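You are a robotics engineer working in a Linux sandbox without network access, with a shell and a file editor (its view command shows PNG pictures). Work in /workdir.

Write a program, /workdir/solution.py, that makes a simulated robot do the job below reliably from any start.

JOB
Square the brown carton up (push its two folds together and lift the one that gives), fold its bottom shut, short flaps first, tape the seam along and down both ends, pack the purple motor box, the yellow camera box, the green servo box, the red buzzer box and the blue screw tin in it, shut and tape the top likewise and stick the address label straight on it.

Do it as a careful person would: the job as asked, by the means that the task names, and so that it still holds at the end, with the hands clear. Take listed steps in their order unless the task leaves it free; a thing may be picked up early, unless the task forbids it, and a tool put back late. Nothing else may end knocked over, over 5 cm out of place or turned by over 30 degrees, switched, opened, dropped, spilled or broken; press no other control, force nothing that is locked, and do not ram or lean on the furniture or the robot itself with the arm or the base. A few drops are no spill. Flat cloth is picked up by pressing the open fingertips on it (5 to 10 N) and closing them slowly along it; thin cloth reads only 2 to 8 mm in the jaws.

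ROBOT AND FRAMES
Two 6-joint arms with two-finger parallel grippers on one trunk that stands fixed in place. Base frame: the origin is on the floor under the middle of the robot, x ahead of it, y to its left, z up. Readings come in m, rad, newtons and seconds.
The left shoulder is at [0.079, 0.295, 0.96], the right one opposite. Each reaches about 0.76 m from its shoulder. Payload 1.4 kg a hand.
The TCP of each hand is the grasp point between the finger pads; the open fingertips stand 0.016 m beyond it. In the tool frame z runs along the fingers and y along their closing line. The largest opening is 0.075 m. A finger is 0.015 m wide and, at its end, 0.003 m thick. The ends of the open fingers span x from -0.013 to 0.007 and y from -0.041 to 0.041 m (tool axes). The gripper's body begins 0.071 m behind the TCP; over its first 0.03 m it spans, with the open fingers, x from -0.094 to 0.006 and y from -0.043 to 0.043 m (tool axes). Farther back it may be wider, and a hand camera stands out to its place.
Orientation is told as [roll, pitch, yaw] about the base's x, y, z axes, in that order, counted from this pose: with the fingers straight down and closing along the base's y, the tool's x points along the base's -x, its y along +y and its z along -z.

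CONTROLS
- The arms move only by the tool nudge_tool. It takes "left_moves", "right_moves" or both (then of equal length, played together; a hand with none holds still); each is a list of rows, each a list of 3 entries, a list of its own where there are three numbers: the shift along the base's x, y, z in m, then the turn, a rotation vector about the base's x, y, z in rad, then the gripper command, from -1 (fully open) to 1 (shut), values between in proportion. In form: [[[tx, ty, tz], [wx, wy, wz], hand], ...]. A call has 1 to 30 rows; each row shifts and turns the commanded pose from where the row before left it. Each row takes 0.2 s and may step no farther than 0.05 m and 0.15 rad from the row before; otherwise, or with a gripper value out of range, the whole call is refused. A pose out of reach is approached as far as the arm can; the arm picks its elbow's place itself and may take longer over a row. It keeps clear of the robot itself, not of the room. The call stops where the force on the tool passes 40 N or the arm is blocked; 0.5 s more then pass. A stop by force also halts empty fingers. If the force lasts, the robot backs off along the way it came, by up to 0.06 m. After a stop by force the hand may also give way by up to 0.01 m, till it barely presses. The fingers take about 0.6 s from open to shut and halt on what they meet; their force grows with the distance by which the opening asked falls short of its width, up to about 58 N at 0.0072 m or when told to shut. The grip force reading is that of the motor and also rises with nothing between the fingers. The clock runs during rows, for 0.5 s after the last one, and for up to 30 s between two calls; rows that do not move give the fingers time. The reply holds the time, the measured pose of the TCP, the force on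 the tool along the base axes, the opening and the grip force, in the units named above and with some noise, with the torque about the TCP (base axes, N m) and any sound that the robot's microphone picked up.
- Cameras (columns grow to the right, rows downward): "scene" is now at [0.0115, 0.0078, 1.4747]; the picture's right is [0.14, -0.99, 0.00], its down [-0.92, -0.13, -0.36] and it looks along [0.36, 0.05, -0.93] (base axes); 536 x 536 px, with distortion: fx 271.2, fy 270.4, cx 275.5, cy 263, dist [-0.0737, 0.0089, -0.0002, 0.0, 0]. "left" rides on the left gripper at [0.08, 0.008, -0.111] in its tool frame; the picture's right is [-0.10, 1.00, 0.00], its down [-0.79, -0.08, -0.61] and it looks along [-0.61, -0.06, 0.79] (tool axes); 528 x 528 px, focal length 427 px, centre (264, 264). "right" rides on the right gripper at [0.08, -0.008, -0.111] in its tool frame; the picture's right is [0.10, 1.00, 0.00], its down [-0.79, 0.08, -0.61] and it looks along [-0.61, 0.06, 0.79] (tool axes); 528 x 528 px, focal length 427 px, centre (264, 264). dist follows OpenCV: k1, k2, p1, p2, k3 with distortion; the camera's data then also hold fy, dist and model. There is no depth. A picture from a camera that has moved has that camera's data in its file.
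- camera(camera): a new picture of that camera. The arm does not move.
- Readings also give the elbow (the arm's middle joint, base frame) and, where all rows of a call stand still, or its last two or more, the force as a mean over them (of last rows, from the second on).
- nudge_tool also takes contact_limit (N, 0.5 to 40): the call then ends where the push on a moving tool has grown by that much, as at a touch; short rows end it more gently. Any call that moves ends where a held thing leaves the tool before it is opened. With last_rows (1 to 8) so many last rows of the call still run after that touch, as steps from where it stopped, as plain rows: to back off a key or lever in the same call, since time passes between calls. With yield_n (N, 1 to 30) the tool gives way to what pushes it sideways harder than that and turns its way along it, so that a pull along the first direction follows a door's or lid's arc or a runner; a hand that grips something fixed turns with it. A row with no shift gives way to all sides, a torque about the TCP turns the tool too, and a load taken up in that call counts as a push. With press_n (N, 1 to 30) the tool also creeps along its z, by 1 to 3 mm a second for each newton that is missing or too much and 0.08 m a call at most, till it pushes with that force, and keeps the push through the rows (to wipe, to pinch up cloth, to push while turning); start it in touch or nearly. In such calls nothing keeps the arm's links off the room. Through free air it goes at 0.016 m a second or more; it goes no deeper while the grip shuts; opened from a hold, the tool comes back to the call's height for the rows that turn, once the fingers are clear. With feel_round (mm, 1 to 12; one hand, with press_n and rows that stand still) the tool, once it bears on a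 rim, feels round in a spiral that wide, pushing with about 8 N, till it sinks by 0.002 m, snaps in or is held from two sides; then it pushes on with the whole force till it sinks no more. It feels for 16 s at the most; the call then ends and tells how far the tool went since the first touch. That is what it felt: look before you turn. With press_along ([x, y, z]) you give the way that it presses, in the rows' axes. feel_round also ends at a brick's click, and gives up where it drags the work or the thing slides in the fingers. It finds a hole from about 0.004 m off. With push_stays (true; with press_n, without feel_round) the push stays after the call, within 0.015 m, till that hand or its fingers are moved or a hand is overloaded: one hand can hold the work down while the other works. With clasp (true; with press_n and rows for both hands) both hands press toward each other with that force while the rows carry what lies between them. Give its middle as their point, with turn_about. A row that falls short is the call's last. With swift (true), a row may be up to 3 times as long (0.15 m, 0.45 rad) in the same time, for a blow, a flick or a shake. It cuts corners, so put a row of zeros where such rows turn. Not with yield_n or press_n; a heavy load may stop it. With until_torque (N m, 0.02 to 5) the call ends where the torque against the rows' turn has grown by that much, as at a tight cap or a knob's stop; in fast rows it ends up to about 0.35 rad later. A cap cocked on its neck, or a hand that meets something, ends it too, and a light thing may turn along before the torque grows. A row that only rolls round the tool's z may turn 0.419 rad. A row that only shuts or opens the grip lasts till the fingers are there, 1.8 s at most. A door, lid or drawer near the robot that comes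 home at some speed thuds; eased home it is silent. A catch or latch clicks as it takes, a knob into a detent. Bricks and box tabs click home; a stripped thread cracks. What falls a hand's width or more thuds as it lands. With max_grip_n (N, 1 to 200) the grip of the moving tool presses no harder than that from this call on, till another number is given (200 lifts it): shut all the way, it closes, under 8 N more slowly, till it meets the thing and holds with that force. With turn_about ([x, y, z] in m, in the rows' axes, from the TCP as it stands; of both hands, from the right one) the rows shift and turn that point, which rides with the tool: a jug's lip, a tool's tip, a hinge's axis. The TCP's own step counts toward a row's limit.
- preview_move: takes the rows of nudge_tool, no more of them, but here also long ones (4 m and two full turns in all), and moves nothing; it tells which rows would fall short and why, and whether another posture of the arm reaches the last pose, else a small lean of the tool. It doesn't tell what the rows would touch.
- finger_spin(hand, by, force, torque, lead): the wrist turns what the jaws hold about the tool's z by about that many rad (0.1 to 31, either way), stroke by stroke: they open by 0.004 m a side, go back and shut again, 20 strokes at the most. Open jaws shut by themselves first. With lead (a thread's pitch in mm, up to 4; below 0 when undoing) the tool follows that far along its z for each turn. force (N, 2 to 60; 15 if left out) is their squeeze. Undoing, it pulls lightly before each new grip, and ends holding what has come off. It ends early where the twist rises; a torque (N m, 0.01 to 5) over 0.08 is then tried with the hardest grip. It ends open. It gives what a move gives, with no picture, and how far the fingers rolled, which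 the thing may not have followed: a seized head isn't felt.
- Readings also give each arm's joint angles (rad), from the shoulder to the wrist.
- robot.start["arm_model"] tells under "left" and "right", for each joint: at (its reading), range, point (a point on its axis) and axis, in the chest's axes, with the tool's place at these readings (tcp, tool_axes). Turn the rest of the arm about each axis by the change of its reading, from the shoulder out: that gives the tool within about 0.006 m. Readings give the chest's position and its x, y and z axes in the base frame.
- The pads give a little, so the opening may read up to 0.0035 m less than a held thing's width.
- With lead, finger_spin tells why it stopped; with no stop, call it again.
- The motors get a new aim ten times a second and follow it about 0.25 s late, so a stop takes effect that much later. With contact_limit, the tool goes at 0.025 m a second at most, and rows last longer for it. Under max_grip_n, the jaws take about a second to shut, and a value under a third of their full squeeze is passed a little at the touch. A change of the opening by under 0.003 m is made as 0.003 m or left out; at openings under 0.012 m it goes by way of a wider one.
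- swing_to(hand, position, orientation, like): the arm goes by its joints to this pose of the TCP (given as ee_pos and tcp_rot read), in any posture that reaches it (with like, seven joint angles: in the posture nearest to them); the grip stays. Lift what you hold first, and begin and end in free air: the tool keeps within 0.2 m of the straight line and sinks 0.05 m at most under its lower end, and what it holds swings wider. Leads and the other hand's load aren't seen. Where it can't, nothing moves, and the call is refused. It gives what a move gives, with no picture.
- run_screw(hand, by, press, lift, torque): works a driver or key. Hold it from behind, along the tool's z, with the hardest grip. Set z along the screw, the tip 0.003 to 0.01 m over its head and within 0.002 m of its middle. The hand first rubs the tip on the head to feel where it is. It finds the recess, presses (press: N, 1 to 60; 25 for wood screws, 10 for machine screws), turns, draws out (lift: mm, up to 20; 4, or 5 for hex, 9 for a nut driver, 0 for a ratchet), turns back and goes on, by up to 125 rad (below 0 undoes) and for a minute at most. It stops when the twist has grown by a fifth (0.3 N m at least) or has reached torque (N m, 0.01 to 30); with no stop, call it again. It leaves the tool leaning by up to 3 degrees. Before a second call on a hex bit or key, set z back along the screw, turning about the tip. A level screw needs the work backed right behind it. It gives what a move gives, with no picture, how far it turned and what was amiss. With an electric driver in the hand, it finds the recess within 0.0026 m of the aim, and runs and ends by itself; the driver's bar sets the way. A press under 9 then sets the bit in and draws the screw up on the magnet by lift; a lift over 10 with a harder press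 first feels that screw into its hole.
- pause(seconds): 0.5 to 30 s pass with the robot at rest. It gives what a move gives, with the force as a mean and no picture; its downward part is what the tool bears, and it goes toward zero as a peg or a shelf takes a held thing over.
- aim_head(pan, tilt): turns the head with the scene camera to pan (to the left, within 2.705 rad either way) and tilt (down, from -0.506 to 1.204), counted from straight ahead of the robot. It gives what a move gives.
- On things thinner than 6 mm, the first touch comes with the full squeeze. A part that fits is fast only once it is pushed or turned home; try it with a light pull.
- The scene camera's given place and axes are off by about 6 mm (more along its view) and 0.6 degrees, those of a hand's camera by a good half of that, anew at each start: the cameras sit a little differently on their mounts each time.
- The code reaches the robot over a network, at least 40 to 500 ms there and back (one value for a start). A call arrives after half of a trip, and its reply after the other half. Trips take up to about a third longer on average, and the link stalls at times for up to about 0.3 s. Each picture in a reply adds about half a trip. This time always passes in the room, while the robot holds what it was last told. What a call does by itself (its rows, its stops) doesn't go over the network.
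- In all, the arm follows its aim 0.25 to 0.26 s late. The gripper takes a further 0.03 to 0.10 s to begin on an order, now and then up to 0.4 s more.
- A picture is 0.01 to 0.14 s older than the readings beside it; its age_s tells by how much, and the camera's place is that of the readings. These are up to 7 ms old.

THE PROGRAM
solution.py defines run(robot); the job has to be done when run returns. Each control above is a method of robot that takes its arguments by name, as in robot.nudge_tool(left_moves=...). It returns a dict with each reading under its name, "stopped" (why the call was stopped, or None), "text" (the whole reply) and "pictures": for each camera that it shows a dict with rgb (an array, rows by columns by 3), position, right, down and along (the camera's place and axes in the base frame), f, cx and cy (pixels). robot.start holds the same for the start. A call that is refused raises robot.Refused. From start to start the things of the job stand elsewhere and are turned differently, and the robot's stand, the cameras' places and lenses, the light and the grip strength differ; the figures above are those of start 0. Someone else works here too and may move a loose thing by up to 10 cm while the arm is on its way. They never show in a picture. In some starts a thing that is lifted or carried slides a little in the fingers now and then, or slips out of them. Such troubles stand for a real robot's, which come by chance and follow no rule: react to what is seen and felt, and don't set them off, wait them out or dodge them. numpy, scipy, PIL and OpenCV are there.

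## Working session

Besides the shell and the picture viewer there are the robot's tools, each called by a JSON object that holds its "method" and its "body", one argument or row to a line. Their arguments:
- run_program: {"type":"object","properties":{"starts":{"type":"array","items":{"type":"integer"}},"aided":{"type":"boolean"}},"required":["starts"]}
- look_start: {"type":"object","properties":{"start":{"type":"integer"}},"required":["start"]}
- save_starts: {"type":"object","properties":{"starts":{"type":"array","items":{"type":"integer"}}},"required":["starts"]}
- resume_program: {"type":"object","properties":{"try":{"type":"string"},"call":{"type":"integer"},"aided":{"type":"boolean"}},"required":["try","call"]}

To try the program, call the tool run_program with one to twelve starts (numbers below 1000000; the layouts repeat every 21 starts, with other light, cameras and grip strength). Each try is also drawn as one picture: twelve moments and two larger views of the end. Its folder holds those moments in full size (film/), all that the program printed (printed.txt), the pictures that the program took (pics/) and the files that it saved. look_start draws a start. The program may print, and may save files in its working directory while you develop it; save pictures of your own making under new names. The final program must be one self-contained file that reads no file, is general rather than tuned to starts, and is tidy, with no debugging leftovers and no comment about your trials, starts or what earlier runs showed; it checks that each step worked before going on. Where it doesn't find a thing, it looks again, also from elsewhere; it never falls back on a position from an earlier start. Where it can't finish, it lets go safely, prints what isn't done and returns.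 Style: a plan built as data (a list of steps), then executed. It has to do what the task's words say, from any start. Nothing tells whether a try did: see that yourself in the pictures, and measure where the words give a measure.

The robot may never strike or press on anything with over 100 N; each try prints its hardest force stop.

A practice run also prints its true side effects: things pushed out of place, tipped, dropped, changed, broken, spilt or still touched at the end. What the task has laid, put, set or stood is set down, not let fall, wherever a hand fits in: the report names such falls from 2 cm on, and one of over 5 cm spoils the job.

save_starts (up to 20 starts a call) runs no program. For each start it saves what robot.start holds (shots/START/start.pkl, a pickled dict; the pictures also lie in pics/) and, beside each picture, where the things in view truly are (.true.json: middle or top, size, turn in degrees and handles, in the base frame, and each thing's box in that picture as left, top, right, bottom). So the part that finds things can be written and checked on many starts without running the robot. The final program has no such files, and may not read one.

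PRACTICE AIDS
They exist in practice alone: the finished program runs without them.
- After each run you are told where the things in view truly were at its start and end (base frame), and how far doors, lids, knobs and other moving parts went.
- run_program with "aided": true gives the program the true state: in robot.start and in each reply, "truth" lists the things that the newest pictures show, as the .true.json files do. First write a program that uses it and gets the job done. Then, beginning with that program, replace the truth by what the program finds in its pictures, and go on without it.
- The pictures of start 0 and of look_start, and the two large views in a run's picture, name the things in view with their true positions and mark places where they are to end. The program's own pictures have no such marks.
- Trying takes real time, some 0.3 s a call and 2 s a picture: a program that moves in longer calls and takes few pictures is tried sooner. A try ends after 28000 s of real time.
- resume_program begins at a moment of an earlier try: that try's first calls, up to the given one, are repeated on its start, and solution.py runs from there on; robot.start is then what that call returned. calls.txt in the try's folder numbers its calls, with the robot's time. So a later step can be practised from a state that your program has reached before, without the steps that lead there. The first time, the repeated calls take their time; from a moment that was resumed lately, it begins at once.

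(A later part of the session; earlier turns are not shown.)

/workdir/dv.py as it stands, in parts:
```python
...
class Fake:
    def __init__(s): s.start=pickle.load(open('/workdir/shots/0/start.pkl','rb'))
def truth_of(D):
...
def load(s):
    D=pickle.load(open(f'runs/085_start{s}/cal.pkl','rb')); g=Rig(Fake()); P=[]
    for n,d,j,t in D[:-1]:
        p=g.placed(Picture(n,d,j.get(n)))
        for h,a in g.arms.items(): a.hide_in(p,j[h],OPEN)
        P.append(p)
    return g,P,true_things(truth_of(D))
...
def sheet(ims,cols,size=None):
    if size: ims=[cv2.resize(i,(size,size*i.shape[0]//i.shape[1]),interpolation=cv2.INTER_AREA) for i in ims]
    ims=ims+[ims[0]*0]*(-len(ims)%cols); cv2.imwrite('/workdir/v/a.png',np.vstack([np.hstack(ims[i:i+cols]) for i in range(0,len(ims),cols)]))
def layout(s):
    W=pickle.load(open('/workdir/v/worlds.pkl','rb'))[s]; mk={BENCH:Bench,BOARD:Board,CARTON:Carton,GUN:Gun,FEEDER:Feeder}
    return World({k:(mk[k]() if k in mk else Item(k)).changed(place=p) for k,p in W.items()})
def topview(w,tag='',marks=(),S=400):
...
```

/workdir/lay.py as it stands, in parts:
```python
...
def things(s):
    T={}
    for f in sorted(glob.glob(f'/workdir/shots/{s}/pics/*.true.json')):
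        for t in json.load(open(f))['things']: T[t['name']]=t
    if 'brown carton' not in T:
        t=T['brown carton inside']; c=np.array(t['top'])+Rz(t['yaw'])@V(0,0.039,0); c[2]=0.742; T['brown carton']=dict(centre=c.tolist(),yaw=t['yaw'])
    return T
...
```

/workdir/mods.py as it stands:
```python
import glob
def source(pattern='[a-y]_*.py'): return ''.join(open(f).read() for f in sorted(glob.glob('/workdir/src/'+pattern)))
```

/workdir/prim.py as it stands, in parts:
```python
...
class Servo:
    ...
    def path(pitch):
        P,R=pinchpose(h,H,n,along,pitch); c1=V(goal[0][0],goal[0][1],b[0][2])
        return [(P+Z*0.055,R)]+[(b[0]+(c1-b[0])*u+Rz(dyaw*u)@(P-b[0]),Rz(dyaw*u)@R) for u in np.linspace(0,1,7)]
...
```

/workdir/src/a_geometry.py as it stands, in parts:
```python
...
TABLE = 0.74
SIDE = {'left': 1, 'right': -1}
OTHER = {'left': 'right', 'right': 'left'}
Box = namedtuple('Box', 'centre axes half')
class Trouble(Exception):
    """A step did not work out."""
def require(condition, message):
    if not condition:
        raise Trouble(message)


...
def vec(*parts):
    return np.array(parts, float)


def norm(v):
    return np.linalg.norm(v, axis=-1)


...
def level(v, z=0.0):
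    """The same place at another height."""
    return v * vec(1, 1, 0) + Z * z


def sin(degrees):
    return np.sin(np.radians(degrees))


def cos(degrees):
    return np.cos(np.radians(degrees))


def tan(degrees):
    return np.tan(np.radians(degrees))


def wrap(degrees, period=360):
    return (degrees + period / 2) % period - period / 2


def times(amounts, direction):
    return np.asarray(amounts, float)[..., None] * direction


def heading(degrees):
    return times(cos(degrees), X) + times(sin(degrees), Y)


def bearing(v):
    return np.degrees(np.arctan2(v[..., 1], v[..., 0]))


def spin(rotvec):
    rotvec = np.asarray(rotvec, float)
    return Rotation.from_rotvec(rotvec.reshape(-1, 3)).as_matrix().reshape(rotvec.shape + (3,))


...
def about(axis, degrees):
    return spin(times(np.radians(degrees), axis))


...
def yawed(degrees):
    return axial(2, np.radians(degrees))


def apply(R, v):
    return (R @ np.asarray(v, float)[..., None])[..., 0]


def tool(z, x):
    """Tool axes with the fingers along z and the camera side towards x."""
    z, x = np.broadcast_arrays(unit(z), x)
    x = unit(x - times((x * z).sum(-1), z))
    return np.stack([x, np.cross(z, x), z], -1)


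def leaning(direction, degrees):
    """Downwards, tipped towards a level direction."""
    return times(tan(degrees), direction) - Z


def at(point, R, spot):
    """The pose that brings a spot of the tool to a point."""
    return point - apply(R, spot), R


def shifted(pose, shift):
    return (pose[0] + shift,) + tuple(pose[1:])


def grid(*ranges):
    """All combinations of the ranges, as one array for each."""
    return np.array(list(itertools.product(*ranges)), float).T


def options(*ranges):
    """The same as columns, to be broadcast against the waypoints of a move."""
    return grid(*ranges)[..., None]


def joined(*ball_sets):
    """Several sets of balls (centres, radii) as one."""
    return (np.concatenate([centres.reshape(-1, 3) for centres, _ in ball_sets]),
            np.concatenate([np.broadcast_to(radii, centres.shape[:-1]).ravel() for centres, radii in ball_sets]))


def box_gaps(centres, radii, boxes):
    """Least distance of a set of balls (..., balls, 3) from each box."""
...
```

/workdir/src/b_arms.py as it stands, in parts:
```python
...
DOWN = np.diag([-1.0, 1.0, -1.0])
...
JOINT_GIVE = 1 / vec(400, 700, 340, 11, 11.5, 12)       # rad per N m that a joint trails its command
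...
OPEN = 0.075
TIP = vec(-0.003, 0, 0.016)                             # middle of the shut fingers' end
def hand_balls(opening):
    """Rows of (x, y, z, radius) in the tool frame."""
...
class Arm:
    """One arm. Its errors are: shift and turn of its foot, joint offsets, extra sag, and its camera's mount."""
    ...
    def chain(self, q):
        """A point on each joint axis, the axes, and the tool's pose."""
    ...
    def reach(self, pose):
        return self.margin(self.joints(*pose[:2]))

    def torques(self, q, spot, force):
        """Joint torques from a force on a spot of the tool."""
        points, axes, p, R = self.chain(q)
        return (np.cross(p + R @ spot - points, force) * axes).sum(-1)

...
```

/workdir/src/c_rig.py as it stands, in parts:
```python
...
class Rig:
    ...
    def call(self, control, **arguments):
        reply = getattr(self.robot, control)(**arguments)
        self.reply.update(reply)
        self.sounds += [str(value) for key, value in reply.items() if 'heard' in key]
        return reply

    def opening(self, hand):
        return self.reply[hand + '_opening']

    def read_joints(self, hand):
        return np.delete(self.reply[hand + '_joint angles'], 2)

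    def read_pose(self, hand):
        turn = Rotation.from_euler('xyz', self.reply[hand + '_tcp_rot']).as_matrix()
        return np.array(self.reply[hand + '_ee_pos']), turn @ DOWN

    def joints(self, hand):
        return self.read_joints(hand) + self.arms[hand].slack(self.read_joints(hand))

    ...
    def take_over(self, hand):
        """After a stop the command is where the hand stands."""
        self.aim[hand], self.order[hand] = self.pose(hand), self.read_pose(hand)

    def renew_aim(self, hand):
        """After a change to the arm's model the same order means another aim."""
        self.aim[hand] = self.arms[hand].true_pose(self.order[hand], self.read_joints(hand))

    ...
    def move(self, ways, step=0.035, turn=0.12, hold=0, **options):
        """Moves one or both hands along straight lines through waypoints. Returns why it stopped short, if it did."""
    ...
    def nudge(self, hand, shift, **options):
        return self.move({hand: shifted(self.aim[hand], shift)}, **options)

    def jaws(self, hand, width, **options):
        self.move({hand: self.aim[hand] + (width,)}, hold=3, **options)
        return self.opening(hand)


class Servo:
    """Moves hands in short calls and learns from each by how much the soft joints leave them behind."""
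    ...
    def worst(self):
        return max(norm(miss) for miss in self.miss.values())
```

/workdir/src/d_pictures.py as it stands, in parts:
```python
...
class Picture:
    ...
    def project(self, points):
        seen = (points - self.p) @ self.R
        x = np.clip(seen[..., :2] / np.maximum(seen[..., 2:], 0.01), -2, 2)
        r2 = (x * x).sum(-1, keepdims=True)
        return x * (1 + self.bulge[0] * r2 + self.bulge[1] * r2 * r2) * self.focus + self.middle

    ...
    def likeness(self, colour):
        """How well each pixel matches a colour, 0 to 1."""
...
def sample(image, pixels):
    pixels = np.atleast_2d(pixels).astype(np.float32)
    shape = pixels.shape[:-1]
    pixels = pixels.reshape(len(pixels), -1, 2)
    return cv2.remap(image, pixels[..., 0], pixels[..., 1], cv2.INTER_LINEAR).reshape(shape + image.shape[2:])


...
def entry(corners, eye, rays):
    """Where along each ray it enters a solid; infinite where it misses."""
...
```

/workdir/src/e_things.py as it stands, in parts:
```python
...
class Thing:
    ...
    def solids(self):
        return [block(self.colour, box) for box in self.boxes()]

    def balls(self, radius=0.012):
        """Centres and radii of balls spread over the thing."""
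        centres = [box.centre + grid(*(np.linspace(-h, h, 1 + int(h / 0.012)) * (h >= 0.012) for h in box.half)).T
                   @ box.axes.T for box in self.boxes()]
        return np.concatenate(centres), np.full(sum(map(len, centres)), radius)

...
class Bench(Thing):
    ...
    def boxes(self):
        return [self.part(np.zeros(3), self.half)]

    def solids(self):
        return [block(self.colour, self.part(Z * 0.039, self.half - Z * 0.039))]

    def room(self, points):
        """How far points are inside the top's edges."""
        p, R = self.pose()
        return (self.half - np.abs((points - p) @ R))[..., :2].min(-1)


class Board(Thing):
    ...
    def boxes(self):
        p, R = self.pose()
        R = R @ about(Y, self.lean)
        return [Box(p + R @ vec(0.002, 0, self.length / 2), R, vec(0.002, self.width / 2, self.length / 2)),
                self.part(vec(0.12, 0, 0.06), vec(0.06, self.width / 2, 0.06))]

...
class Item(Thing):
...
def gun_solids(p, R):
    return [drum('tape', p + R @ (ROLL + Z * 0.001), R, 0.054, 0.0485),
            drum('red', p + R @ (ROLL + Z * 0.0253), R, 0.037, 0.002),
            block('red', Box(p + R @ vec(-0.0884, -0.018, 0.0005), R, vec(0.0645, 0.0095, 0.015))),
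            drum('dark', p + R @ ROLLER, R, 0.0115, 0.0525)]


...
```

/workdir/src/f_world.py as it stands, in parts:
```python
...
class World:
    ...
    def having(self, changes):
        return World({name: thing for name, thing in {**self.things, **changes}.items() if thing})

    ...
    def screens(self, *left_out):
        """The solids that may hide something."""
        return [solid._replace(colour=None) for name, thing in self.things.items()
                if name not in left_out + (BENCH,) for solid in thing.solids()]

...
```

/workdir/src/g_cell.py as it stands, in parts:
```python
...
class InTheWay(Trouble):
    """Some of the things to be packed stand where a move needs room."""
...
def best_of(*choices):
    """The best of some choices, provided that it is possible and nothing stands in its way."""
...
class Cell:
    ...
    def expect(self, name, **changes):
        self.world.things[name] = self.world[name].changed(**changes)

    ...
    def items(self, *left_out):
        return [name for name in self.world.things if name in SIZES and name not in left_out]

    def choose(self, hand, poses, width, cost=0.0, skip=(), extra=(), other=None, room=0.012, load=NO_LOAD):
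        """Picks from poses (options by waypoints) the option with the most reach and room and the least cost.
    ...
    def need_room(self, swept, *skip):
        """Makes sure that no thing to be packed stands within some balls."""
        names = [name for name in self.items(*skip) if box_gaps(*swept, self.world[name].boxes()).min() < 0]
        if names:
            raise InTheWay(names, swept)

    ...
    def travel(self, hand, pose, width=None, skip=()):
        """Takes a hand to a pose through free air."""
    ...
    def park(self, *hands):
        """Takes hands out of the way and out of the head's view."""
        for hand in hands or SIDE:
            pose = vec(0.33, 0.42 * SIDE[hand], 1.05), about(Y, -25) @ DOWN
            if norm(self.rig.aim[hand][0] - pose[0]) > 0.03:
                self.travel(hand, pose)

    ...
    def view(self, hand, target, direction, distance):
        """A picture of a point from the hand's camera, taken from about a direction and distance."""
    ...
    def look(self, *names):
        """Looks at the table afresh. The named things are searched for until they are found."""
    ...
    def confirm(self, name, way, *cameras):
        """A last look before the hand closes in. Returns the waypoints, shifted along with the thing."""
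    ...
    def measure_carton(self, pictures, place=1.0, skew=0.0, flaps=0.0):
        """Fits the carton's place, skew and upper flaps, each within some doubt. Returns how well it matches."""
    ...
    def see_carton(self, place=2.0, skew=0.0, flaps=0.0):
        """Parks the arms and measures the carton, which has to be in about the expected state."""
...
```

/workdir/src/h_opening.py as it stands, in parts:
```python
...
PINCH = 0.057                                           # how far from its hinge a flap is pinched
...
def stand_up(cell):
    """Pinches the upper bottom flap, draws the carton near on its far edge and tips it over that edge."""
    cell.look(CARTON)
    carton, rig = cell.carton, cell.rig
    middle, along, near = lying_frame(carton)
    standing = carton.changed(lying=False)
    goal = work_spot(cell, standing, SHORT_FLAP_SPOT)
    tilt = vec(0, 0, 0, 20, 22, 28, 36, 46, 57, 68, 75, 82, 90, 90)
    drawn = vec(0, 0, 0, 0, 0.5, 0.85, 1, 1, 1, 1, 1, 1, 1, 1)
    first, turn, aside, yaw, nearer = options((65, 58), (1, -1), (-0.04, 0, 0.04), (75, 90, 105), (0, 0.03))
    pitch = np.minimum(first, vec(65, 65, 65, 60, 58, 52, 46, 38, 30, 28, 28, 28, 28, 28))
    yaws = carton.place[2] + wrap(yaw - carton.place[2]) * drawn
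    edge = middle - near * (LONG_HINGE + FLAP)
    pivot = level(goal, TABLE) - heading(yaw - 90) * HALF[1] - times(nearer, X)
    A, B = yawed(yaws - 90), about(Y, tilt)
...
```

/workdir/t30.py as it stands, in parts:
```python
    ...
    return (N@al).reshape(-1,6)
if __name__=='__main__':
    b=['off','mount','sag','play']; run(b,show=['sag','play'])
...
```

```bash
cd /workdir && cat > src/i_folding.py <<'E'

# ---------------------------------------------------------------------------------------------------------------------
# Moving the standing carton, folding its flaps and turning it over
# ---------------------------------------------------------------------------------------------------------------------

# Where the carton is best reached for a job, as (x, y, yaw), and half the length and width that it needs there.
Spot = namedtuple('Spot', 'place half')
SHORT_FLAP_SPOT = Spot(vec(0.45, 0.03, 90), vec(0.135, 0.1))
TAPING_SPOT = Spot(vec(0.46, 0.02, 163), vec(0.15, 0.11))
PACKING_SPOT = Spot(vec(0.44, 0.03, 90), vec(0.17, 0.1))


def work_spot(cell, spot):
    """The nearest place to a spot where the carton stands well on the table and clear of other things."""
    shifts = grid(np.arange(-0.05, 0.1, 0.01), np.arange(-0.08, 0.09, 0.01), [0]).T
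    middles, R = level(spot.place, TABLE + 0.04) + shifts, yawed(spot.place[2])
    area = middles[:, None] + grid(*(np.linspace(-h, h, 9) for h in spot.half), [0]).T @ R.T
    corners = middles[:, None] + grid((-HALF[0], HALF[0]), (-HALF[1], HALF[1]), [0]).T @ R.T
    cost = norm(shifts) + 5 * np.maximum(0.004 - cell.world[BENCH].room(corners).min(1), 0)
    for name, thing in cell.world.things.items():
        if name not in (BENCH, CARTON):
            overlap = np.maximum(0.01 - box_gaps(area - 0.02 * Z * (name in SIZES), 0, thing.boxes()).min(1), 0)
            cost += overlap * (1.5 if name in SIZES else 10)
    return level(middles[cost.argmin()], spot.place[2])


def drag(cell, goal):
    """Pinches an upright flap and slides the carton to a place, or half way there."""
    carton, rig = cell.carton, cell.rig
    change, u = np.r_[goal[:2] - carton.place[:2], wrap(goal[2] - carton.place[2], 180)], np.linspace(0, 1, 7)
    fixed = cell.world.boxes(CARTON, BENCH, *SIZES)
    courses = [carton.place + change * np.stack([u ** k, u ** k, u ** (1 / k)], -1) for k in (1, 0.4, 2.5)]
    sweeps = [joined(*(carton.changed(place=place).balls(0.008) for place in course)) for course in courses]
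    best = int(np.argmax([min(box_gaps(*sweep, fixed).min(), 0.01) for sweep in sweeps]))
    cell.need_room(sweeps[best])
    pitch, turn, aside = options(range(-50, 51, 10), (1, -1), (0, -0.03, 0.03))
    candidates = []
    for stops, side in itertools.product(([0, 0, 1, 2, 3, 4, 5, 6, 6], [0, 0, 1, 2, 3, 3]), range(4)):
        flap, places = carton.boxes()[3 * side + 2], courses[best][stops]
        if abs(carton.flaps[1, side]) > 25:
            continue
        along, turns = flap.axes[:, 1], yawed(places[:, 2] - carton.place[2])
        point = flap.centre + flap.axes[:, 0] * (PINCH - FLAP / 2) + times(aside, along) - level(carton.place)
        p = level(places) + apply(turns, point)
        p[:, [0, -1]] += 0.055 * Z
        R = turns @ tool(leaning(along, pitch), times(turn, along))
        cost = 0.003 * np.abs(pitch) + 3 * np.abs(aside) + 0.5 * (pitch * turn > 25) + 0.5 * (len(stops) < 9)
        for hand in SIDE:
            choice = cell.choose(hand, (p, R), 0.05, cost, (CARTON,))
            candidates.append(choice._replace(index=places[-1]))
    choice = best_of(*candidates)
    hand, servo = choice.hand, Servo(rig)
    cell.travel(hand, choice.way[0], 0.05)
    way = cell.confirm(CARTON, choice.way[:2], 'scene') + choice.way[2:]
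    servo.go({hand: way[0]})
    servo.go({hand: way[1]}, step=0.015)
    if caught := rig.jaws(hand, 0, max_grip_n=200) > 0.001:
        cell.go({hand: [shifted(pose, servo.lead[hand]) for pose in way[2:-1]]}, step=0.012, turn=0.08)
        servo.go({hand: way[-2]})
        cell.expect(CARTON, place=choice.index)
    rig.jaws(hand, 0.04)
    rig.nudge(hand, 0.055 * Z)
    require(caught, 'the fingers missed the flap')


def slide_to(cell, spot):
    for attempt in range(5):
        cell.look(CARTON)
        carton, goal = cell.see_carton(skew=2, flaps=4), work_spot(cell, spot)
        slack = 1 + attempt / 4
        if norm(goal[:2] - carton.place[:2]) < 0.014 * slack and abs(wrap(goal[2] - carton.place[2], 180)) < 4 * slack:
            return
        drag(cell, goal)
    raise Trouble('the carton does not get to its place')


def away(normal):
    """The level direction along a wall that leads away from the robot."""
    along = np.cross(normal, Z)
    return along * np.sign(along[0])


def crease_short_flap(cell, hand):
    """One hand backs the opposite wall. The other folds the flap in with one finger and then squeezes it against its
    wall, so that it stays shut."""
    carton, rig, helper = cell.carton, cell.rig, OTHER[hand]
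    side, hinge, out = carton.side(Y * SIDE[hand])
    ahead, push = away(out), 0.012
    lean, pitch, turn = options((38, 29), (5, 20, 35, 45), (1, -1))
    wall = carton.side(-out)[1] - 0.012 * ahead - 0.025 * Z
    poses = at(wall - times(vec(0.04, CARD / 2 - push), out), tool(leaning(out, lean) + times(tan(pitch), ahead),
                                                                  times(turn, ahead)), 0.018 * Z)
    brace = best_of(cell.choose(helper, poses, 0, 0.002 * (pitch - lean), (CARTON,)))

    a, r = np.arange(0, 111, 10), 0.058
    inside = np.r_[-0.035, -0.02, r * sin(a) - 0.005 * cos(a), 0.045, 0.03, 0.013, 0.003, 0.05, 0.05]
    height = np.r_[r, r, r * cos(a) + 0.002 * sin(a), [-0.02] * 5, 0.035]
    widths = np.r_[[OPEN] * (len(a) + 2), 0.055, 0.035, 0.02, 0, OPEN, OPEN]
    high, low = options(range(0, 51, 5), range(0, 36, 5))
    R = tool(leaning(ahead, low + (high - low) * (height + 0.02) / (r + 0.02)), -ahead)
    poses = at(hinge - 0.012 * ahead + times(push - inside + widths / 2, out) + times(height, Z), R, TIP)
    cost = 0.002 * high + 0.005 * low + 0.002 * np.abs(high - low)
    fold = best_of(cell.choose(hand, poses, OPEN, cost, (CARTON,), other=brace.swept))

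    cell.travel(helper, brace.way[0], 0)
    cell.travel(hand, shifted(fold.way[0], 0.01 * out), OPEN)
    way = cell.confirm(CARTON, brace.way + [pose + (width,) for pose, width in zip(fold.way, widths)], 'scene')
    cell.go({helper: way[1]}, step=0.015)
    servo = Servo(rig, 0.02)
    try:
        for pose in way[3:-2]:
            servo.go({hand: pose}, hold=3 * (pose[2] == 0), max_grip_n=200)
    finally:
        rig.move({hand: shifted(way[-2], servo.lead[hand])}, 0.008, hold=1)
        rig.move({hand: way[-1]})
        rig.move({helper: way[0]})
    carton.flaps[1, side] = 92


def fold_bottom_short_flaps(cell):
    for hand in SIDE:
        for attempt in range(4):
            carton = cell.see_carton(skew=3, flaps=8)
            if carton.flaps[1, carton.side(Y * SIDE[hand])[0]] > 78:
                break
            require(attempt < 3, 'a short flap does not stay shut')
            if abs(wrap(carton.place[2] - SHORT_FLAP_SPOT.place[2], 180)) > 12:
                slide_to(cell, SHORT_FLAP_SPOT)
            crease_short_flap(cell, hand)


def plan_flap_pair(cell, angles, gaps, reach, face, axes, spot):
    """Waypoints for both hands' tips on the flaps to the left and right: at some angles, gaps and reaches from the
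    hinge, on the outer (1) or inner (-1) face. axes(out, ahead, pitch) gives the tool's axes."""
    choices, pitch = {}, options(range(0, 46, 5))[0]
    for hand in SIDE:
        _, hinge, out = cell.carton.side(Y * SIDE[hand])
        up, off = times(cos(angles), Z) - times(sin(angles), out), times(sin(angles), Z) + times(cos(angles), out)
        points = hinge + times(reach, up) + times(face * (CARD / 2 + gaps), off)
        R = axes(out, away(out), pitch)
        choices[hand] = best_of(cell.choose(hand, at(points, R, spot), 0, 0.005 * pitch, (CARTON,))).way
    return choices


def sweep_flap_pair(cell, ways, last, dwell=0):
    """Takes both hands through their waypoints: feeling its way up to the last one given, and briskly from there."""
    rig, count = cell.rig, len(ways['left'])
    for hand in SIDE:
        cell.travel(hand, ways[hand][0], 0)
    way = cell.confirm(CARTON, ways['left'] + ways['right'], 'scene')
    ways, servo = {'left': way[:count], 'right': way[count:]}, Servo(rig)
    for i in range(last + 1):
        if servo.go({hand: ways[hand][i] for hand in SIDE}) or (i > 1 and servo.worst() > 0.022):
            rig.move({hand: ways[hand][i::-1] for hand in SIDE}, 0.015)
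            raise Trouble('a flap jams')
    if dwell:
        rig.call('pause', seconds=dwell)
    cell.go({hand: ways[hand][last + 1:] for hand in SIDE}, step=0.015)


def expect_flap_pair(cell, angle):
    for hand in SIDE:
        cell.carton.flaps[1, cell.carton.side(Y * SIDE[hand])[0]] = angle


def flap_pair(cell):
    """The angles of the flaps to the left and right."""
    return vec(*(cell.carton.flaps[1, cell.carton.side(Y * SIDE[hand])[0]] for hand in SIDE))


def fold_long_flaps(cell):
    """Folds both long flaps down at once; they spring back half way."""
    for attempt in range(4):
        cell.see_carton(skew=1, flaps=10)
        if flap_pair(cell).min() > 42:
            return
        require(attempt < 3, 'the long flaps do not fold')
        first = min(flap_pair(cell).min(), 0)
        angles = np.r_[first, first, np.linspace(first, 90, 10), 94, 70, 50, 0]
        gaps = np.r_[0.038, 0.018, np.linspace(0.0025, 0.0005, 11), 0.011, 0.016, 0]
        ways = plan_flap_pair(cell, angles, gaps, np.r_[[0.058] * 15, 0.085], 1, lambda out, ahead, pitch: tool(
            leaning(-out, 33) + times(tan(pitch * np.interp(angles, (0, 94), (1, 0.7))), ahead), -ahead), TIP)
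        sweep_flap_pair(cell, ways, 12)
        expect_flap_pair(cell, 52)


def flare_short_flaps(cell):
    """Bends the top's short flaps outwards, out of the way of the packing hands."""
    for attempt in range(4):
        cell.see_carton(skew=1, flaps=10)
        if flap_pair(cell).max() < -22:
            return
        require(attempt < 3, 'the short flaps do not stay open')
        first = max(flap_pair(cell).max(), 0)
        angles = np.r_[first, first, np.linspace(first + 10, -70, 6), -50, -30, -20]
        ways = plan_flap_pair(cell, angles, np.r_[0.022, 0.022, np.zeros(9)], np.r_[0.095, [0.055] * 9, 0.1], -1,
                              lambda out, ahead, pitch: tool(leaning(-out, 30) + times(tan(pitch), ahead), out),
                              vec(0.006, 0, 0.016))
        sweep_flap_pair(cell, ways, 7)
        expect_flap_pair(cell, -33)


def fold_top_short_flaps(cell):
    """Folds both short flaps far into the carton and holds them there, so that they spring back no more than level."""
    for attempt in range(4):
        cell.see_carton(skew=1, flaps=10)
        if flap_pair(cell).min() > 77:
            return
        require(attempt < 3, 'the short flaps do not stay shut')
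        first = min(flap_pair(cell).min() - 5, 50)
        angles = np.r_[first, first, np.linspace(first, 128 + 5 * attempt, 13), 100, 80, 60, 40, 20]
        lean = np.interp(angles, (0, 100), (50, 29))
        ways = plan_flap_pair(cell, angles, np.r_[0.03, 0.015, np.zeros(17), 0.01], np.r_[0.07, [0.055] * 18, 0.07], 1,
                              lambda out, ahead, pitch: tool(leaning(-out, lean) + times(tan(pitch), ahead), out),
                              vec(-0.013, 0, 0.016))
        sweep_flap_pair(cell, ways, 14, 22)
        expect_flap_pair(cell, 82)


def turn_over(cell):
    """Both hands clamp the open flaps that the carton stands on between their fingertips, off its middle. Lifted, it
    swings over about that line, and is set down on its taped end."""
    cell.look(CARTON)
    carton, rig, corner = cell.carton, cell.rig, vec(0.006, 0, 0.016)
    left = carton.side(Y)[2]
    ahead, pivot = away(left), vec(0.04, 0, -0.088)
    turns = vec(0, 5, 10, 20, 30, 40, 50, 60, 70, 80, 90, 100, 110, 120, 131, 140, 150, 155, 160, 165, 170, 175, 180)
    swing = about(-Y, turns)
    rise = np.maximum(*(apply(swing, pivot + vec(HALF[0], 0, z))[:, 2] for z in (LONG_HINGE + FLAP, -HALF[2] + 0.001)))
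    forth = apply(swing, pivot + 0.012 * Z)[:, 0] + np.interp(turns, (0, 90, 140, 165, 180), (0, 0.02, 0.03, -0.01, -0.01))
    line = level(carton.place, TABLE) + times(forth, ahead) + times(rise + np.interp(turns, (131, 150, 155), (0, 0.015, 0)), Z)
    line = np.vstack([line[0] + 0.02 * Z, line[0], line, line[-1], line[-1] + 0.05 * Z])
    gaps = np.r_[0.025, 0.008, np.zeros(len(turns)), 0.03, 0.035]
    cell.need_room(joined(carton.balls(0.006), carton.changed(place=carton.place + 0.025 * ahead).balls(0.006)))
    ways, (pitch, lean) = {}, options((40, 30, 50), (35, 28))
    for hand in SIDE:
        out = left * SIDE[hand]
        R = tool(leaning(-out, lean) + times(tan(pitch), ahead), -ahead)
        poses = at(line + times(HALF[1] + 0.002 + gaps, out), R, corner)
        ways[hand] = best_of(cell.choose(hand, poses, 0, 0.005 * np.abs(pitch - 40) - 0.01 * lean, (CARTON,), room=0.008)).way
    for hand in SIDE:
        cell.travel(hand, ways[hand][0], 0)
    way = cell.confirm(CARTON, ways['left'] + ways['right'], 'scene')
    ways, servo = {'left': way[:len(line)], 'right': way[len(line):]}, Servo(rig)
    servo.go({hand: ways[hand][1] for hand in SIDE})
    lead = {hand: servo.lead[hand] / 2 for hand in SIDE}
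    for stage in np.split(np.arange(2, len(turns) + 2), (1, 3, 5, 7, 9, 11, 13, 15, 17, 19, 21, 22)):
        cell.go({hand: [rig.arms[hand].pressing(shifted(ways[hand][i], lead[hand]), 7 * SIDE[hand] * left, corner)
                        for i in stage] for hand in SIDE}, step=0.01)
        for hand in SIDE:
            miss = rig.pose(hand)[0] - ways[hand][stage[-1]][0]
            lead[hand] = np.clip(lead[hand] - 0.6 * (miss - left * (miss @ left)) * (stage[0] > 2), -0.02, 0.02)
    cell.go({hand: ways[hand][-2:] for hand in SIDE}, step=0.008)
    cell.expect(CARTON, place=carton.place + ahead * (forth[-1] + pivot[0]), flaps=np.array([[90.0] * 4, [0.0] * 4]))
    cell.see_carton(3, 1, 6)

E
cat > src/j_packing.py <<'E'

# ---------------------------------------------------------------------------------------------------------------------
# Picking the things up, setting them aside and packing them
# ---------------------------------------------------------------------------------------------------------------------

# The hand that packs a thing, its place in the carton (to the left, ahead) and how far the hand may lean there. The
# places leave room for the short flaps to be folded far in.
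Slot = namedtuple('Slot', 'hand left ahead leans')
SLOTS = {TIN: Slot('right', 0.085, 0, (36, 50)), RED: Slot('left', -0.068, 0, (25, 40)),
         GREEN: Slot('right', 0.030, 0.027, (12, 25)), YELLOW: Slot('right', -0.014, 0.027, (5, 12)),
         PURPLE: Slot('left', -0.005, -0.028, (5, 15))}
FLOOR = TABLE + 0.0065
Grasp = namedtuple('Grasp', 'choice facing pitch width depth')


def grasps(item, crosswise=True):
    """Ways to take a thing from above: groups of (facing, pitch, width between the jaws, depth along the facing)."""
    pitches = range(0, 56, 5)
    if item.round:
        return [(*options(range(0, 360, 15), pitches), *item.size[:2])]
    groups = [(*options(item.place[2] + vec(90, 270), pitches), *item.size[:2])]
    return groups + [(*options(item.place[2] + vec(0, 180), pitches), *item.size[1::-1])] * crosswise


def grasp_poses(item, facing, pitch, heights):
    point = level(item.place, TABLE + max(item.size[2] - 0.012, 0.02)) + times(heights + 0 * pitch, Z)
    return point, tool(leaning(heading(facing), pitch), -heading(facing))


def plan_grasp(cell, name):
    """The best grasp from which a thing can be lowered into its slot."""
    item, slot, found = cell.world[name], SLOTS[name], []
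    for (facing, pitch, width, depth), slack in itertools.product(grasps(item, name != RED), (0.02, 0.013)):
        mismatch = np.abs(pitch - np.clip(pitch, *slot.leans))
        cost = 0.006 * mismatch + 0.001 * np.abs(pitch - np.mean(slot.leans)) + 9 * (mismatch > 25) - 15 * slack
        choice = cell.choose(slot.hand, grasp_poses(item, facing, pitch, vec(0.06, 0.03, 0)), width + slack, cost,
                             (name, BENCH), room=0.008)
        if choice.way and mismatch[choice.index] <= 25:
            found.append(Grasp(choice, facing[choice.index, 0], pitch[choice.index, 0], width + slack, depth))
    return max(found, key=lambda grasp: grasp.choice.score, default=None)


def pick(cell, name, hand, way, width):
    """Takes a thing by way of three waypoints and lifts it. Returns its pose in the tool frame."""
    rig, servo = cell.rig, Servo(cell.rig)
    cell.travel(hand, way[0], width)
    way = cell.confirm(name, way, hand, 'scene')
    for pose in way[1], way[2], way[2]:
        require(not servo.go({hand: pose}, step=0.015), f'the hand met something beside the {name}')
    item = cell.world[name]
    if np.abs(rig.jaws(hand, 0, max_grip_n=20) - item.size).min() > 0.006:
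        rig.jaws(hand, width)
        rig.move({hand: way[0]}, 0.02)
        raise Trouble(f'the fingers missed the {name}')
    (p, R), (centre, axes) = rig.pose(hand), item.pose()
    spot = (centre - p) @ R * vec(1, 0, 1)
    cell.load[hand] = np.array([np.r_[spot, norm(item.size) / 2 - 0.008]])
    cell.world.things.pop(name)
    cell.notes[hand] = name, item, rig.opening(hand)
    carry(cell, hand, lambda: cell.go({hand: way[0]}, step=0.02))
    return spot, R.T @ axes


def carry(cell, hand, move):
    """Makes a move with a thing in the hand. A thing that is lost on the way is looked for afresh."""
    name, item, width = cell.notes[hand]
    try:
        move()
    finally:
        if cell.rig.opening(hand) < width - 0.008:
            cell.load[hand], cell.world.things[name] = NO_LOAD, item
            del cell.notes[hand]
            cell.rig.take_over(hand)
            raise Trouble(f'the {name} slipped out of the fingers')


def let_go(cell, hand, way, lead):
    """Opens the jaws a little and takes the hand back along some waypoints."""
    cell.rig.jaws(hand, cell.notes.pop(hand)[2] + 0.012)
    cell.load[hand] = NO_LOAD
    cell.go({hand: [shifted(pose, lead) for pose in way]}, step=0.02)


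def free_places(cell, name, keep_out):
    """Places on the table for a thing, the best first: near, clear of all else, and outside the work's area."""
    item, world = cell.world[name], cell.world
    points = grid(np.arange(0.28, 0.66, 0.015), np.arange(-0.5, 0.5, 0.015), [TABLE + item.height]).T
    points = points[(world[BENCH].room(points) > 0.035) & (norm(points - item.pose()[0]) < 0.3)]
    gap = box_gaps(points[:, None], 0.03, world.boxes(name, BENCH)).min(1)
    if keep_out:
        gap = np.minimum(gap, (norm(points[:, None] - keep_out[0]) - keep_out[1]).min(1) - 0.022)
    middle = level(work_spot(cell, TAPING_SPOT), points[0, 2])
    cost = (0.3 * norm(points - item.pose()[0]) + 2 * np.maximum(0.04 - gap, 0)
            + 2 * np.maximum(0.21 - norm(points - middle), 0)
            + np.maximum(0.04 - box_gaps(points[:, None], 0.03, cell.notes.get('reserved', BODY)).min(1), 0))
    return points[gap > 0.012][np.argsort(cost[gap > 0.012])]


def set_aside(cell, name, keep_out=None):
    """Moves a thing to a free place, turned so that it can be packed from there."""
    item, world, home = cell.world[name], cell.world, cell.rig.arms[SLOTS[name].hand].home
    blocked = None
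    for point in free_places(cell, name, keep_out)[:120:3]:
        moved = item.changed(place=level(point, bearing(point - home) + 90))
        cell.world = world.having({name: moved})
        later = plan_grasp(cell, name)
        cell.world = world
        if not later or later.choice.blockers:
            continue
        found, period = [], 180 if item.size[0] > item.size[1] else 90
        for (facing, pitch, width, _), hand, slack in itertools.product(grasps(item), SIDE, (0.02, 0.013)):
            turn = wrap(moved.place[2] - item.place[2], period) * (not item.round)
            poses = zip(grasp_poses(item, facing, pitch, vec(0.06, 0.03, 0)),
                        grasp_poses(moved, facing + turn, pitch, vec(0.06, 0.02, 0.001)))
            poses = [np.concatenate([np.broadcast_to(part, (len(pitch), 3) + part.shape[2:]) for part in pair], 1)
                     for pair in poses]
            choice = cell.choose(hand, poses, width + slack, 0.002 * pitch - 15 * slack, (name, BENCH), room=0.008)
            found.append((choice, width + slack))
        choice, width = max(found, key=lambda pair: pair[0].score)
        if choice.way and not choice.blockers:
            break
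        blocked = blocked or choice.blockers and choice
    else:
        raise InTheWay(blocked.blockers, blocked.swept) if blocked else Trouble(f'there is no place for the {name}')
    hand, way, servo = choice.hand, choice.way, Servo(cell.rig)
    pick(cell, name, hand, way[:3], width)
    carry(cell, hand, lambda: cell.travel(hand, way[3]))
    carry(cell, hand, lambda: [servo.go({hand: pose}, step=0.015) for pose in way[3:]])
    let_go(cell, hand, way[4:2:-1], servo.lead[hand])
    cell.world.things[name] = moved


def plan_descent(cell, name, grasp, held):
    """Waypoints that lower a thing, held at some pose in the tool frame, into its slot."""
    slot, item, carton = SLOTS[name], cell.notes[SLOTS[name].hand][1], cell.carton
    left = carton.side(Y)[2]
    ahead, inwards = away(left), -left * SIDE[slot.hand]
    lean, extra = options(np.linspace(*slot.leans, 4), range(0, 41, 8))
    u = vec(1, 0.75, 0.5, 0.25, 0.1, 0)
    R = about(np.cross(-Z, ahead), 7 * slot.ahead / 0.027) @ tool(leaning(inwards, lean), -inwards)
    corners = held[0] + grid(*((-h, h) for h in item.size / 2 * (0.85, 0.85, 1) ** np.int_(item.round))).T @ held[1].T
    drop = apply(R[:, :, None], corners)[..., 2].min(-1)
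    middle = level(carton.place) + left * slot.left + ahead * slot.ahead
    p = level(middle - apply(R, held[0])) + times(FLOOR + 0.001 - drop, Z)
    p = p + times(u, 0.165 * Z - 0.6 * slot.ahead * ahead)
    R = about(np.cross(heading(bearing(middle - cell.rig.arms[slot.hand].home)), Z), extra * np.maximum(2 * u - 1, 0)) @ R
    load, cell.load[slot.hand] = cell.load[slot.hand], NO_LOAD
    choice = cell.choose(slot.hand, (p, R), cell.notes[slot.hand][2] + 0.004, 0.006 * np.abs(lean - grasp.pitch)
                         + 0.002 * extra, (CARTON, BENCH), [plate._replace(half=plate.half - 0.004) for plate in
                                                            carton.boxes()], room=0.008)
    cell.load[slot.hand] = load
    return best_of(choice).way


def in_carton(cell, name, pictures):
    """Whether pictures show a thing's colour inside the carton."""
    item, (p, R) = Item(name), cell.carton.pose()
    points = level(p, FLOOR + 0.8 * item.size[2]) + grid(np.arange(-0.104, 0.105, 0.004),
                                                         np.arange(-0.068, 0.069, 0.004), [0]).T @ R.T
    for picture in pictures:
        shown = points[sample(picture.likeness(item.colour) * picture.clear, picture.project(points)[:, None])[:, 0] > 0.5]
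        for plate in cell.carton.solids():
            shown = shown[entry(plate.corners, picture.p, shown - picture.p) > 1]
        if len(shown) * 0.004 ** 2 > 0.15 * item.area:
            return True
    return False


def pack(cell, name):
    rig, hand = cell.rig, SLOTS[name].hand
    cell.look(CARTON)
    if not in_carton(cell, name, cell.pictures('scene')):
        cell.look(name)
        if not (grasp := plan_grasp(cell, name)):
            set_aside(cell, name)
            cell.look(name)
            require(grasp := plan_grasp(cell, name), f'the {name} cannot be taken')
        held = pick(cell, name, hand, best_of(grasp.choice).way, grasp.width)
        way, servo, item = plan_descent(cell, name, grasp, held), Servo(rig), cell.notes[hand][1]
        carry(cell, hand, lambda: cell.travel(hand, way[0]))
        carry(cell, hand, lambda: [servo.go({hand: pose}, step=0.015) for pose in way])
        let_go(cell, hand, way[-2::-1], servo.lead[hand])
        if not in_carton(cell, name, cell.pictures(hand, 'scene')):
            cell.park()
            if not in_carton(cell, name, [cell.view(hand, cell.carton.pose()[0], -Z + 0.2 * X, 0.3)]):
                cell.world.things[name] = item
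                raise Trouble(f'the {name} is not in the carton')
    cell.world.things.pop(name, None)

E
cat > src/k_taping.py <<'E'

# ---------------------------------------------------------------------------------------------------------------------
# The tape gun
# ---------------------------------------------------------------------------------------------------------------------

# The gun is moved about with the hand's camera towards its handle's end, but taping needs the camera towards the
# nose. The wrist can only take it that way once it has been laid down crosswise.
Grip = namedtuple('Grip', 'spot axes')                  # the TCP and the tool's axes in the gun's frame
GUN_WEIGHT, GUN_MIDDLE = 5.0, vec(0.02, 0, 0)
GUN_DROOP = vec(0.02, 0.0067, 0.0148, 0.461, 0.491, 0.762), vec(0.002, 0.008, 0.047)
GRIP_GIVE = 1 / 33                                      # rad per N m that the gun turns in the jaws
HANDLE = 0.0217


def gun_grip(camera_side, pitch=20):
    return Grip(vec(-0.06, -0.017, -0.003), tool(leaning(X, pitch), camera_side * X))


def hand_on_gun(p, R, grip):
    return p + apply(R, grip.spot), R @ grip.axes


def hold_gun(cell, grip):
    cell.notes['grip'] = grip
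    cell.load['right'] = np.c_[(GUN_BALLS[:, :3] - grip.spot) @ grip.axes, GUN_BALLS[:, 3]]
    cell.rig.arms['right'].payload = GUN_WEIGHT, (GUN_MIDDLE - grip.spot) @ grip.axes
    cell.rig.renew_aim('right')


def drop_gun(cell, gun):
    del cell.notes['grip']
    cell.load['right'], cell.rig.arms['right'].payload, cell.world.things[GUN] = NO_LOAD, (0.0, np.zeros(3)), gun
    cell.rig.renew_aim('right')


def held_gun(cell):
    """The pose of the gun in the hand."""
    (p, R), grip = cell.rig.pose('right'), cell.notes['grip']
    return at(p, R @ grip.axes.T, grip.spot)


def check_gun(cell):
    if cell.rig.opening('right') < HANDLE / 2:
        p, R = held_gun(cell)
        drop_gun(cell, Gun(level(p, bearing(R[:, 0]))))
        cell.rig.take_over('right')
        raise Trouble('the tape gun slipped out of the fingers')


def measure_grip(cell, *cameras):
    """Finds how the gun sits in the jaws."""
    check_gun(cell)
    (p, R), grip, screens = cell.rig.pose('right'), cell.notes['grip'], cell.world.screens()
    pictures = [cell.rig.picture(camera) for camera in cameras]

    def changed(values):
        return Grip(grip.spot + values[:3], spin(values[3:]) @ grip.axes)

    def stage(values):
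        return gun_solids(*at(p, R @ changed(values).axes.T, changed(values).spot)) + screens, pictures

    result = fit(stage, np.zeros(6), vec(0.006, 0.002, 0.006, 0.03, 0.09, 0.02), (1, 0.5, 0.2), (3, 2, 1.2))
    require(result.match > 0.7 * GOOD_MATCH, 'the tape gun is not to be made out in the hand')
    hold_gun(cell, changed(result.values))


def gun_command(cell, pose, force=np.zeros(3)):
    """The command under which the hand with the gun rests at a pose while the roller is pushed with a force."""
    arm, grip = cell.rig.arms['right'], cell.notes['grip']
    q = arm.joints(*pose)
    require(np.isfinite(q).all(), 'a pose is out of reach')
    droop = GUN_DROOP[0] * arm.torques(q, GUN_DROOP[1] @ grip.axes, -Z)
    return arm.pose(q - droop - JOINT_GIVE * arm.torques(q, (ROLLER - grip.spot) @ grip.axes, force))


def gun_ways(gun, grip, heights):
    p, R = hand_on_gun(*gun.pose(), grip)
    return p + times(heights, Z), np.broadcast_to(R, (len(heights), 3, 3))


def take_gun(cell, grips):
    """Takes the gun by its handle, with the best of some grips, and lifts it."""
    cell.look(GUN)
    rig, gun, servo = cell.rig, cell.world[GUN], Servo(cell.rig)
    poses = [np.array(part) for part in zip(*(gun_ways(gun, grip, vec(0.07, 0.035, 0)) for grip in grips))]
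    choice = best_of(cell.choose('right', poses, 0.05, 0.02 * np.arange(len(grips)), (GUN, BENCH)))
    cell.travel('right', choice.way[0], 0.05)
    way = cell.confirm(GUN, choice.way, 'right', 'scene')
    for pose in way[1], way[2], way[2]:
        servo.go({'right': pose}, step=0.02)
    if abs(rig.jaws('right', 0, max_grip_n=200) - HANDLE) > 0.005:
        rig.jaws('right', 0.05)
        rig.move({'right': way[0]})
        raise Trouble('the fingers missed the tape gun')
    cell.notes.setdefault('gun home', cell.world[GUN])
    cell.world.things.pop(GUN)
    hold_gun(cell, grips[choice.index])
    rig.move({'right': shifted(way[2], 0.1 * Z)}, 0.02, hold=1)
    measure_grip(cell, 'right', 'scene')


def lay_gun(cell, gun):
    rig, servo = cell.rig, Servo(cell.rig)
    way = [gun_command(cell, pose) for pose in zip(*gun_ways(gun, cell.notes['grip'], vec(0.09, 0.03, 0.003)))]
    try:
        cell.travel('right', way[0])
    finally:
        check_gun(cell)
    measure_grip(cell, 'right', 'scene')
    way = list(zip(*gun_ways(gun, cell.notes['grip'], vec(0.04, 0.015, 0.001))))
    for pose in way:
        rig.move({'right': gun_command(cell, shifted(pose, servo.lead['right']))}, 0.012, hold=1)
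        servo.lead['right'] -= 0.8 * (rig.pose('right')[0] - pose[0])
    rig.jaws('right', 0.05)
    drop_gun(cell, gun)
    cell.go({'right': shifted(way[-1], 0.08 * Z)}, step=0.025)


def crosswise_place(cell, home):
    """A place near its home where the gun can lie crosswise, in reach of both grips and out of the work's way."""
    world, arm = cell.world, cell.rig.arms['right']
    x, y, yaw = grid(np.arange(0.36, 0.62, 0.02), np.arange(-0.42, -0.24, 0.015), range(55, 111, 6))
    R = yawed(yaw)
    p = np.stack([x, y, 0 * x + TABLE + Gun.height], -1) - R @ ROLL
    margin = np.min([arm.reach(shifted(hand_on_gun(p, R, gun_grip(side)), z * Z)) for side in (1, -1) for z in (0, 0.1)], 0)
    support = np.minimum(world[BENCH].room(p + R @ ROLL) - 0.06, world[BENCH].room(p + R @ ROLLER) - 0.01)
    centres = p[:, None] + GUN_BALLS[:, :3] @ np.swapaxes(R, 1, 2)
    middle = level(work_spot(cell, TAPING_SPOT), p[0, 2])
    cost = (3 * np.maximum(0.25 - margin, 0) + 9 * (margin < 0.06) + 9 * (support < 0)
            + 8 * np.maximum(0.2 - norm(centres - middle).min(1), 0) + 0.2 * norm(p - home.pose()[0]))
    for name in set(world.things) - {BENCH, GUN, CARTON}:
        gap = box_gaps(centres, GUN_BALLS[:, 3], world[name].boxes()).min(1)
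        cost += (gap < 0.008) * (0.5 if name in SIZES else 9) + 4 * np.clip(0.04 - gap, 0, 0.04)
    require(cost.min() < 9, 'there is no place to lay the tape gun crosswise')
    return Gun(level(p[cost.argmin()], yaw[cost.argmin()]))


def carrying_grips():
    return [gun_grip(-1, pitch) for pitch in (20, 30, 10)]


def taping_grips():
    return [gun_grip(1, pitch) for pitch in (20, 15)]


def lay_gun_crosswise(cell):
    cell.look(GUN)
    if abs(wrap(cell.world[GUN].place[2] - 80)) > 35:
        gun = crosswise_place(cell, cell.world[GUN])
        cell.notes['reserved'] = gun.boxes()
        cell.need_room(gun.balls(0.015))
        take_gun(cell, carrying_grips())
        lay_gun(cell, gun)


def put_gun_back(cell):
    home = cell.notes['gun home']
    for attempt in range(4):
        cell.look(GUN)
        error = cell.world[GUN].place - home.place
        if norm(error[:2]) < 0.025 and abs(wrap(error[2])) < 12:
            return
        require(attempt < 3, 'the tape gun does not get back to its place')
        take_gun(cell, carrying_grips())
        lay_gun(cell, home)


class Roller:
    """Guides the gun's roller in the middle plane of the carton and follows the faces that it feels. A point of its
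    path is (s, z, tilt): along the seam towards the robot and up from the carton's middle, and the handle's slope."""

    def __init__(self, cell):
        self.cell, self.lead = cell, np.zeros(3)
        self.middle, self.along = cell.carton.pose()[0], cell.carton.side(-X)[2]

    def axes(self, tilt):
        nose, back = -cos(tilt) * self.along - sin(tilt) * Z, cos(tilt) * Z - sin(tilt) * self.along
        return np.array([nose, back, np.cross(nose, back)]).T

    def pose(self, s, z, tilt, shift=0.0):
        point, R = self.middle + s * self.along + z * Z + shift, self.axes(tilt)
        return hand_on_gun(point - R @ ROLLER, R, self.cell.notes['grip'])

    def give(self, tilt, force):
        """How far the roller yields to a force as the gun turns in the jaws."""
        R = self.axes(tilt)
        lever = R @ (ROLLER - self.cell.notes['grip'].spot)
        return np.cross(R[:, 2], lever) * (R[:, 2] @ np.cross(lever, force)) * GRIP_GIVE

    def felt(self, normal):
        """The force on the roller, from how far the joints trail their command."""
        rig, grip, arm = self.cell.rig, self.cell.notes['grip'], self.cell.rig.arms['right']
        q, trust = rig.joints('right'), 1 / vec(2, 4, 4, 10, 10, 10)
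        trail = q - arm.joints(*rig.aim['right']) - GUN_DROOP[0] * arm.torques(q, GUN_DROOP[1] @ grip.axes, -Z)
        per_newton = JOINT_GIVE * arm.torques(q, (ROLLER - grip.spot) @ grip.axes, normal) * trust
        return per_newton @ (trail * trust) / (per_newton @ per_newton)

    def go(self, s, z, tilt, face=0, force=0.0, left=None):
        """Moves to a point, pressing on a face: -90 is the far wall, 0 the top and 90 the near wall."""
        cell, normal = self.cell, self.along * sin(face) + Z * cos(face)
        pose = self.pose(s, z, tilt, self.lead - self.give(tilt, normal * force))
        try:
            cell.go({'right': gun_command(cell, pose, normal * force), **({'left': left} if left else {})},
                    step=0.008, turn=0.05)
        finally:
            check_gun(cell)
        p, R = held_gun(cell)
        miss = p + R @ ROLLER - (self.middle + s * self.along + z * Z)
        miss += self.give(tilt, normal * self.felt(normal)) if force else 0
        depth = normal * (normal @ miss) * (force > 0)
        self.lead = np.clip(self.lead - 0.6 * (miss - depth), -0.015, 0.015)
        if force >= 3:
            self.middle = self.middle + 0.7 * depth
            require(norm(miss) < 0.018, 'the roller has lost the carton')

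    def round_edge(self, s, faces, tilt):
        for face in faces:
            self.go(s + 0.0135 * sin(face), 0.047 + 0.0135 * cos(face), tilt)

    def sweep(self, points):
        """The balls of the right arm and the gun at some points of the path."""
        arm = self.cell.rig.arms['right']
        q = np.array([arm.joints(*self.pose(*point)) for point in points])
        require(arm.margin(q).min() > 0, 'the tape gun cannot reach the whole seam')
        return joined(arm.balls(q, self.cell.hand('right')))


LEG = 0.006                                             # the roller's height on the walls at the ends of the tape
FAR_WALL = [(-0.15, 0.035, 78), (-0.124, LEG, 78), (-0.103, 0.06, 76)]
NEAR_WALL = [(0.1, 0.058, 42), (0.124, 0.047, 40), (0.124, LEG, 38), (0.13, LEG, 62), (0.165, LEG, 62)]


def plan_flap_hold(cell, roller):
    """Waypoints for the left jaws to press both long flaps down, astride the seam."""
    s, pitch = options((0.03, 0.045, 0.06), (30, 20, 40))
    heights, widths = vec(0.115, 0.1, 0.085, 0.07, 0.058, 0.05, 0.047), vec(55, 55, 55, 47.5, 41.5, 37.5, 36) / 1000
    poses = at(roller.middle + times(s, roller.along) + times(heights, Z),
               tool(leaning(-roller.along, pitch), roller.along), vec(0.003, 0, 0.016))
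    choice = best_of(cell.choose('left', poses, 0.055, 3 * s + 0.005 * np.abs(pitch - 30), (CARTON,),
                                 other=roller.sweep(FAR_WALL)))
    return [pose + (width,) for pose, width in zip(choice.way, widths)]


def plan_top_hold(cell, roller):
    """Waypoints for the left fingertips to press on the top, clear of the gun at the near wall."""
    arm, left = cell.rig.arms['left'], np.cross(roller.along, Z)
    s, pitch, swing, roll = options((-0.05, -0.03), range(10, 51, 10), range(-100, 1, 20), range(0, 360, 30))
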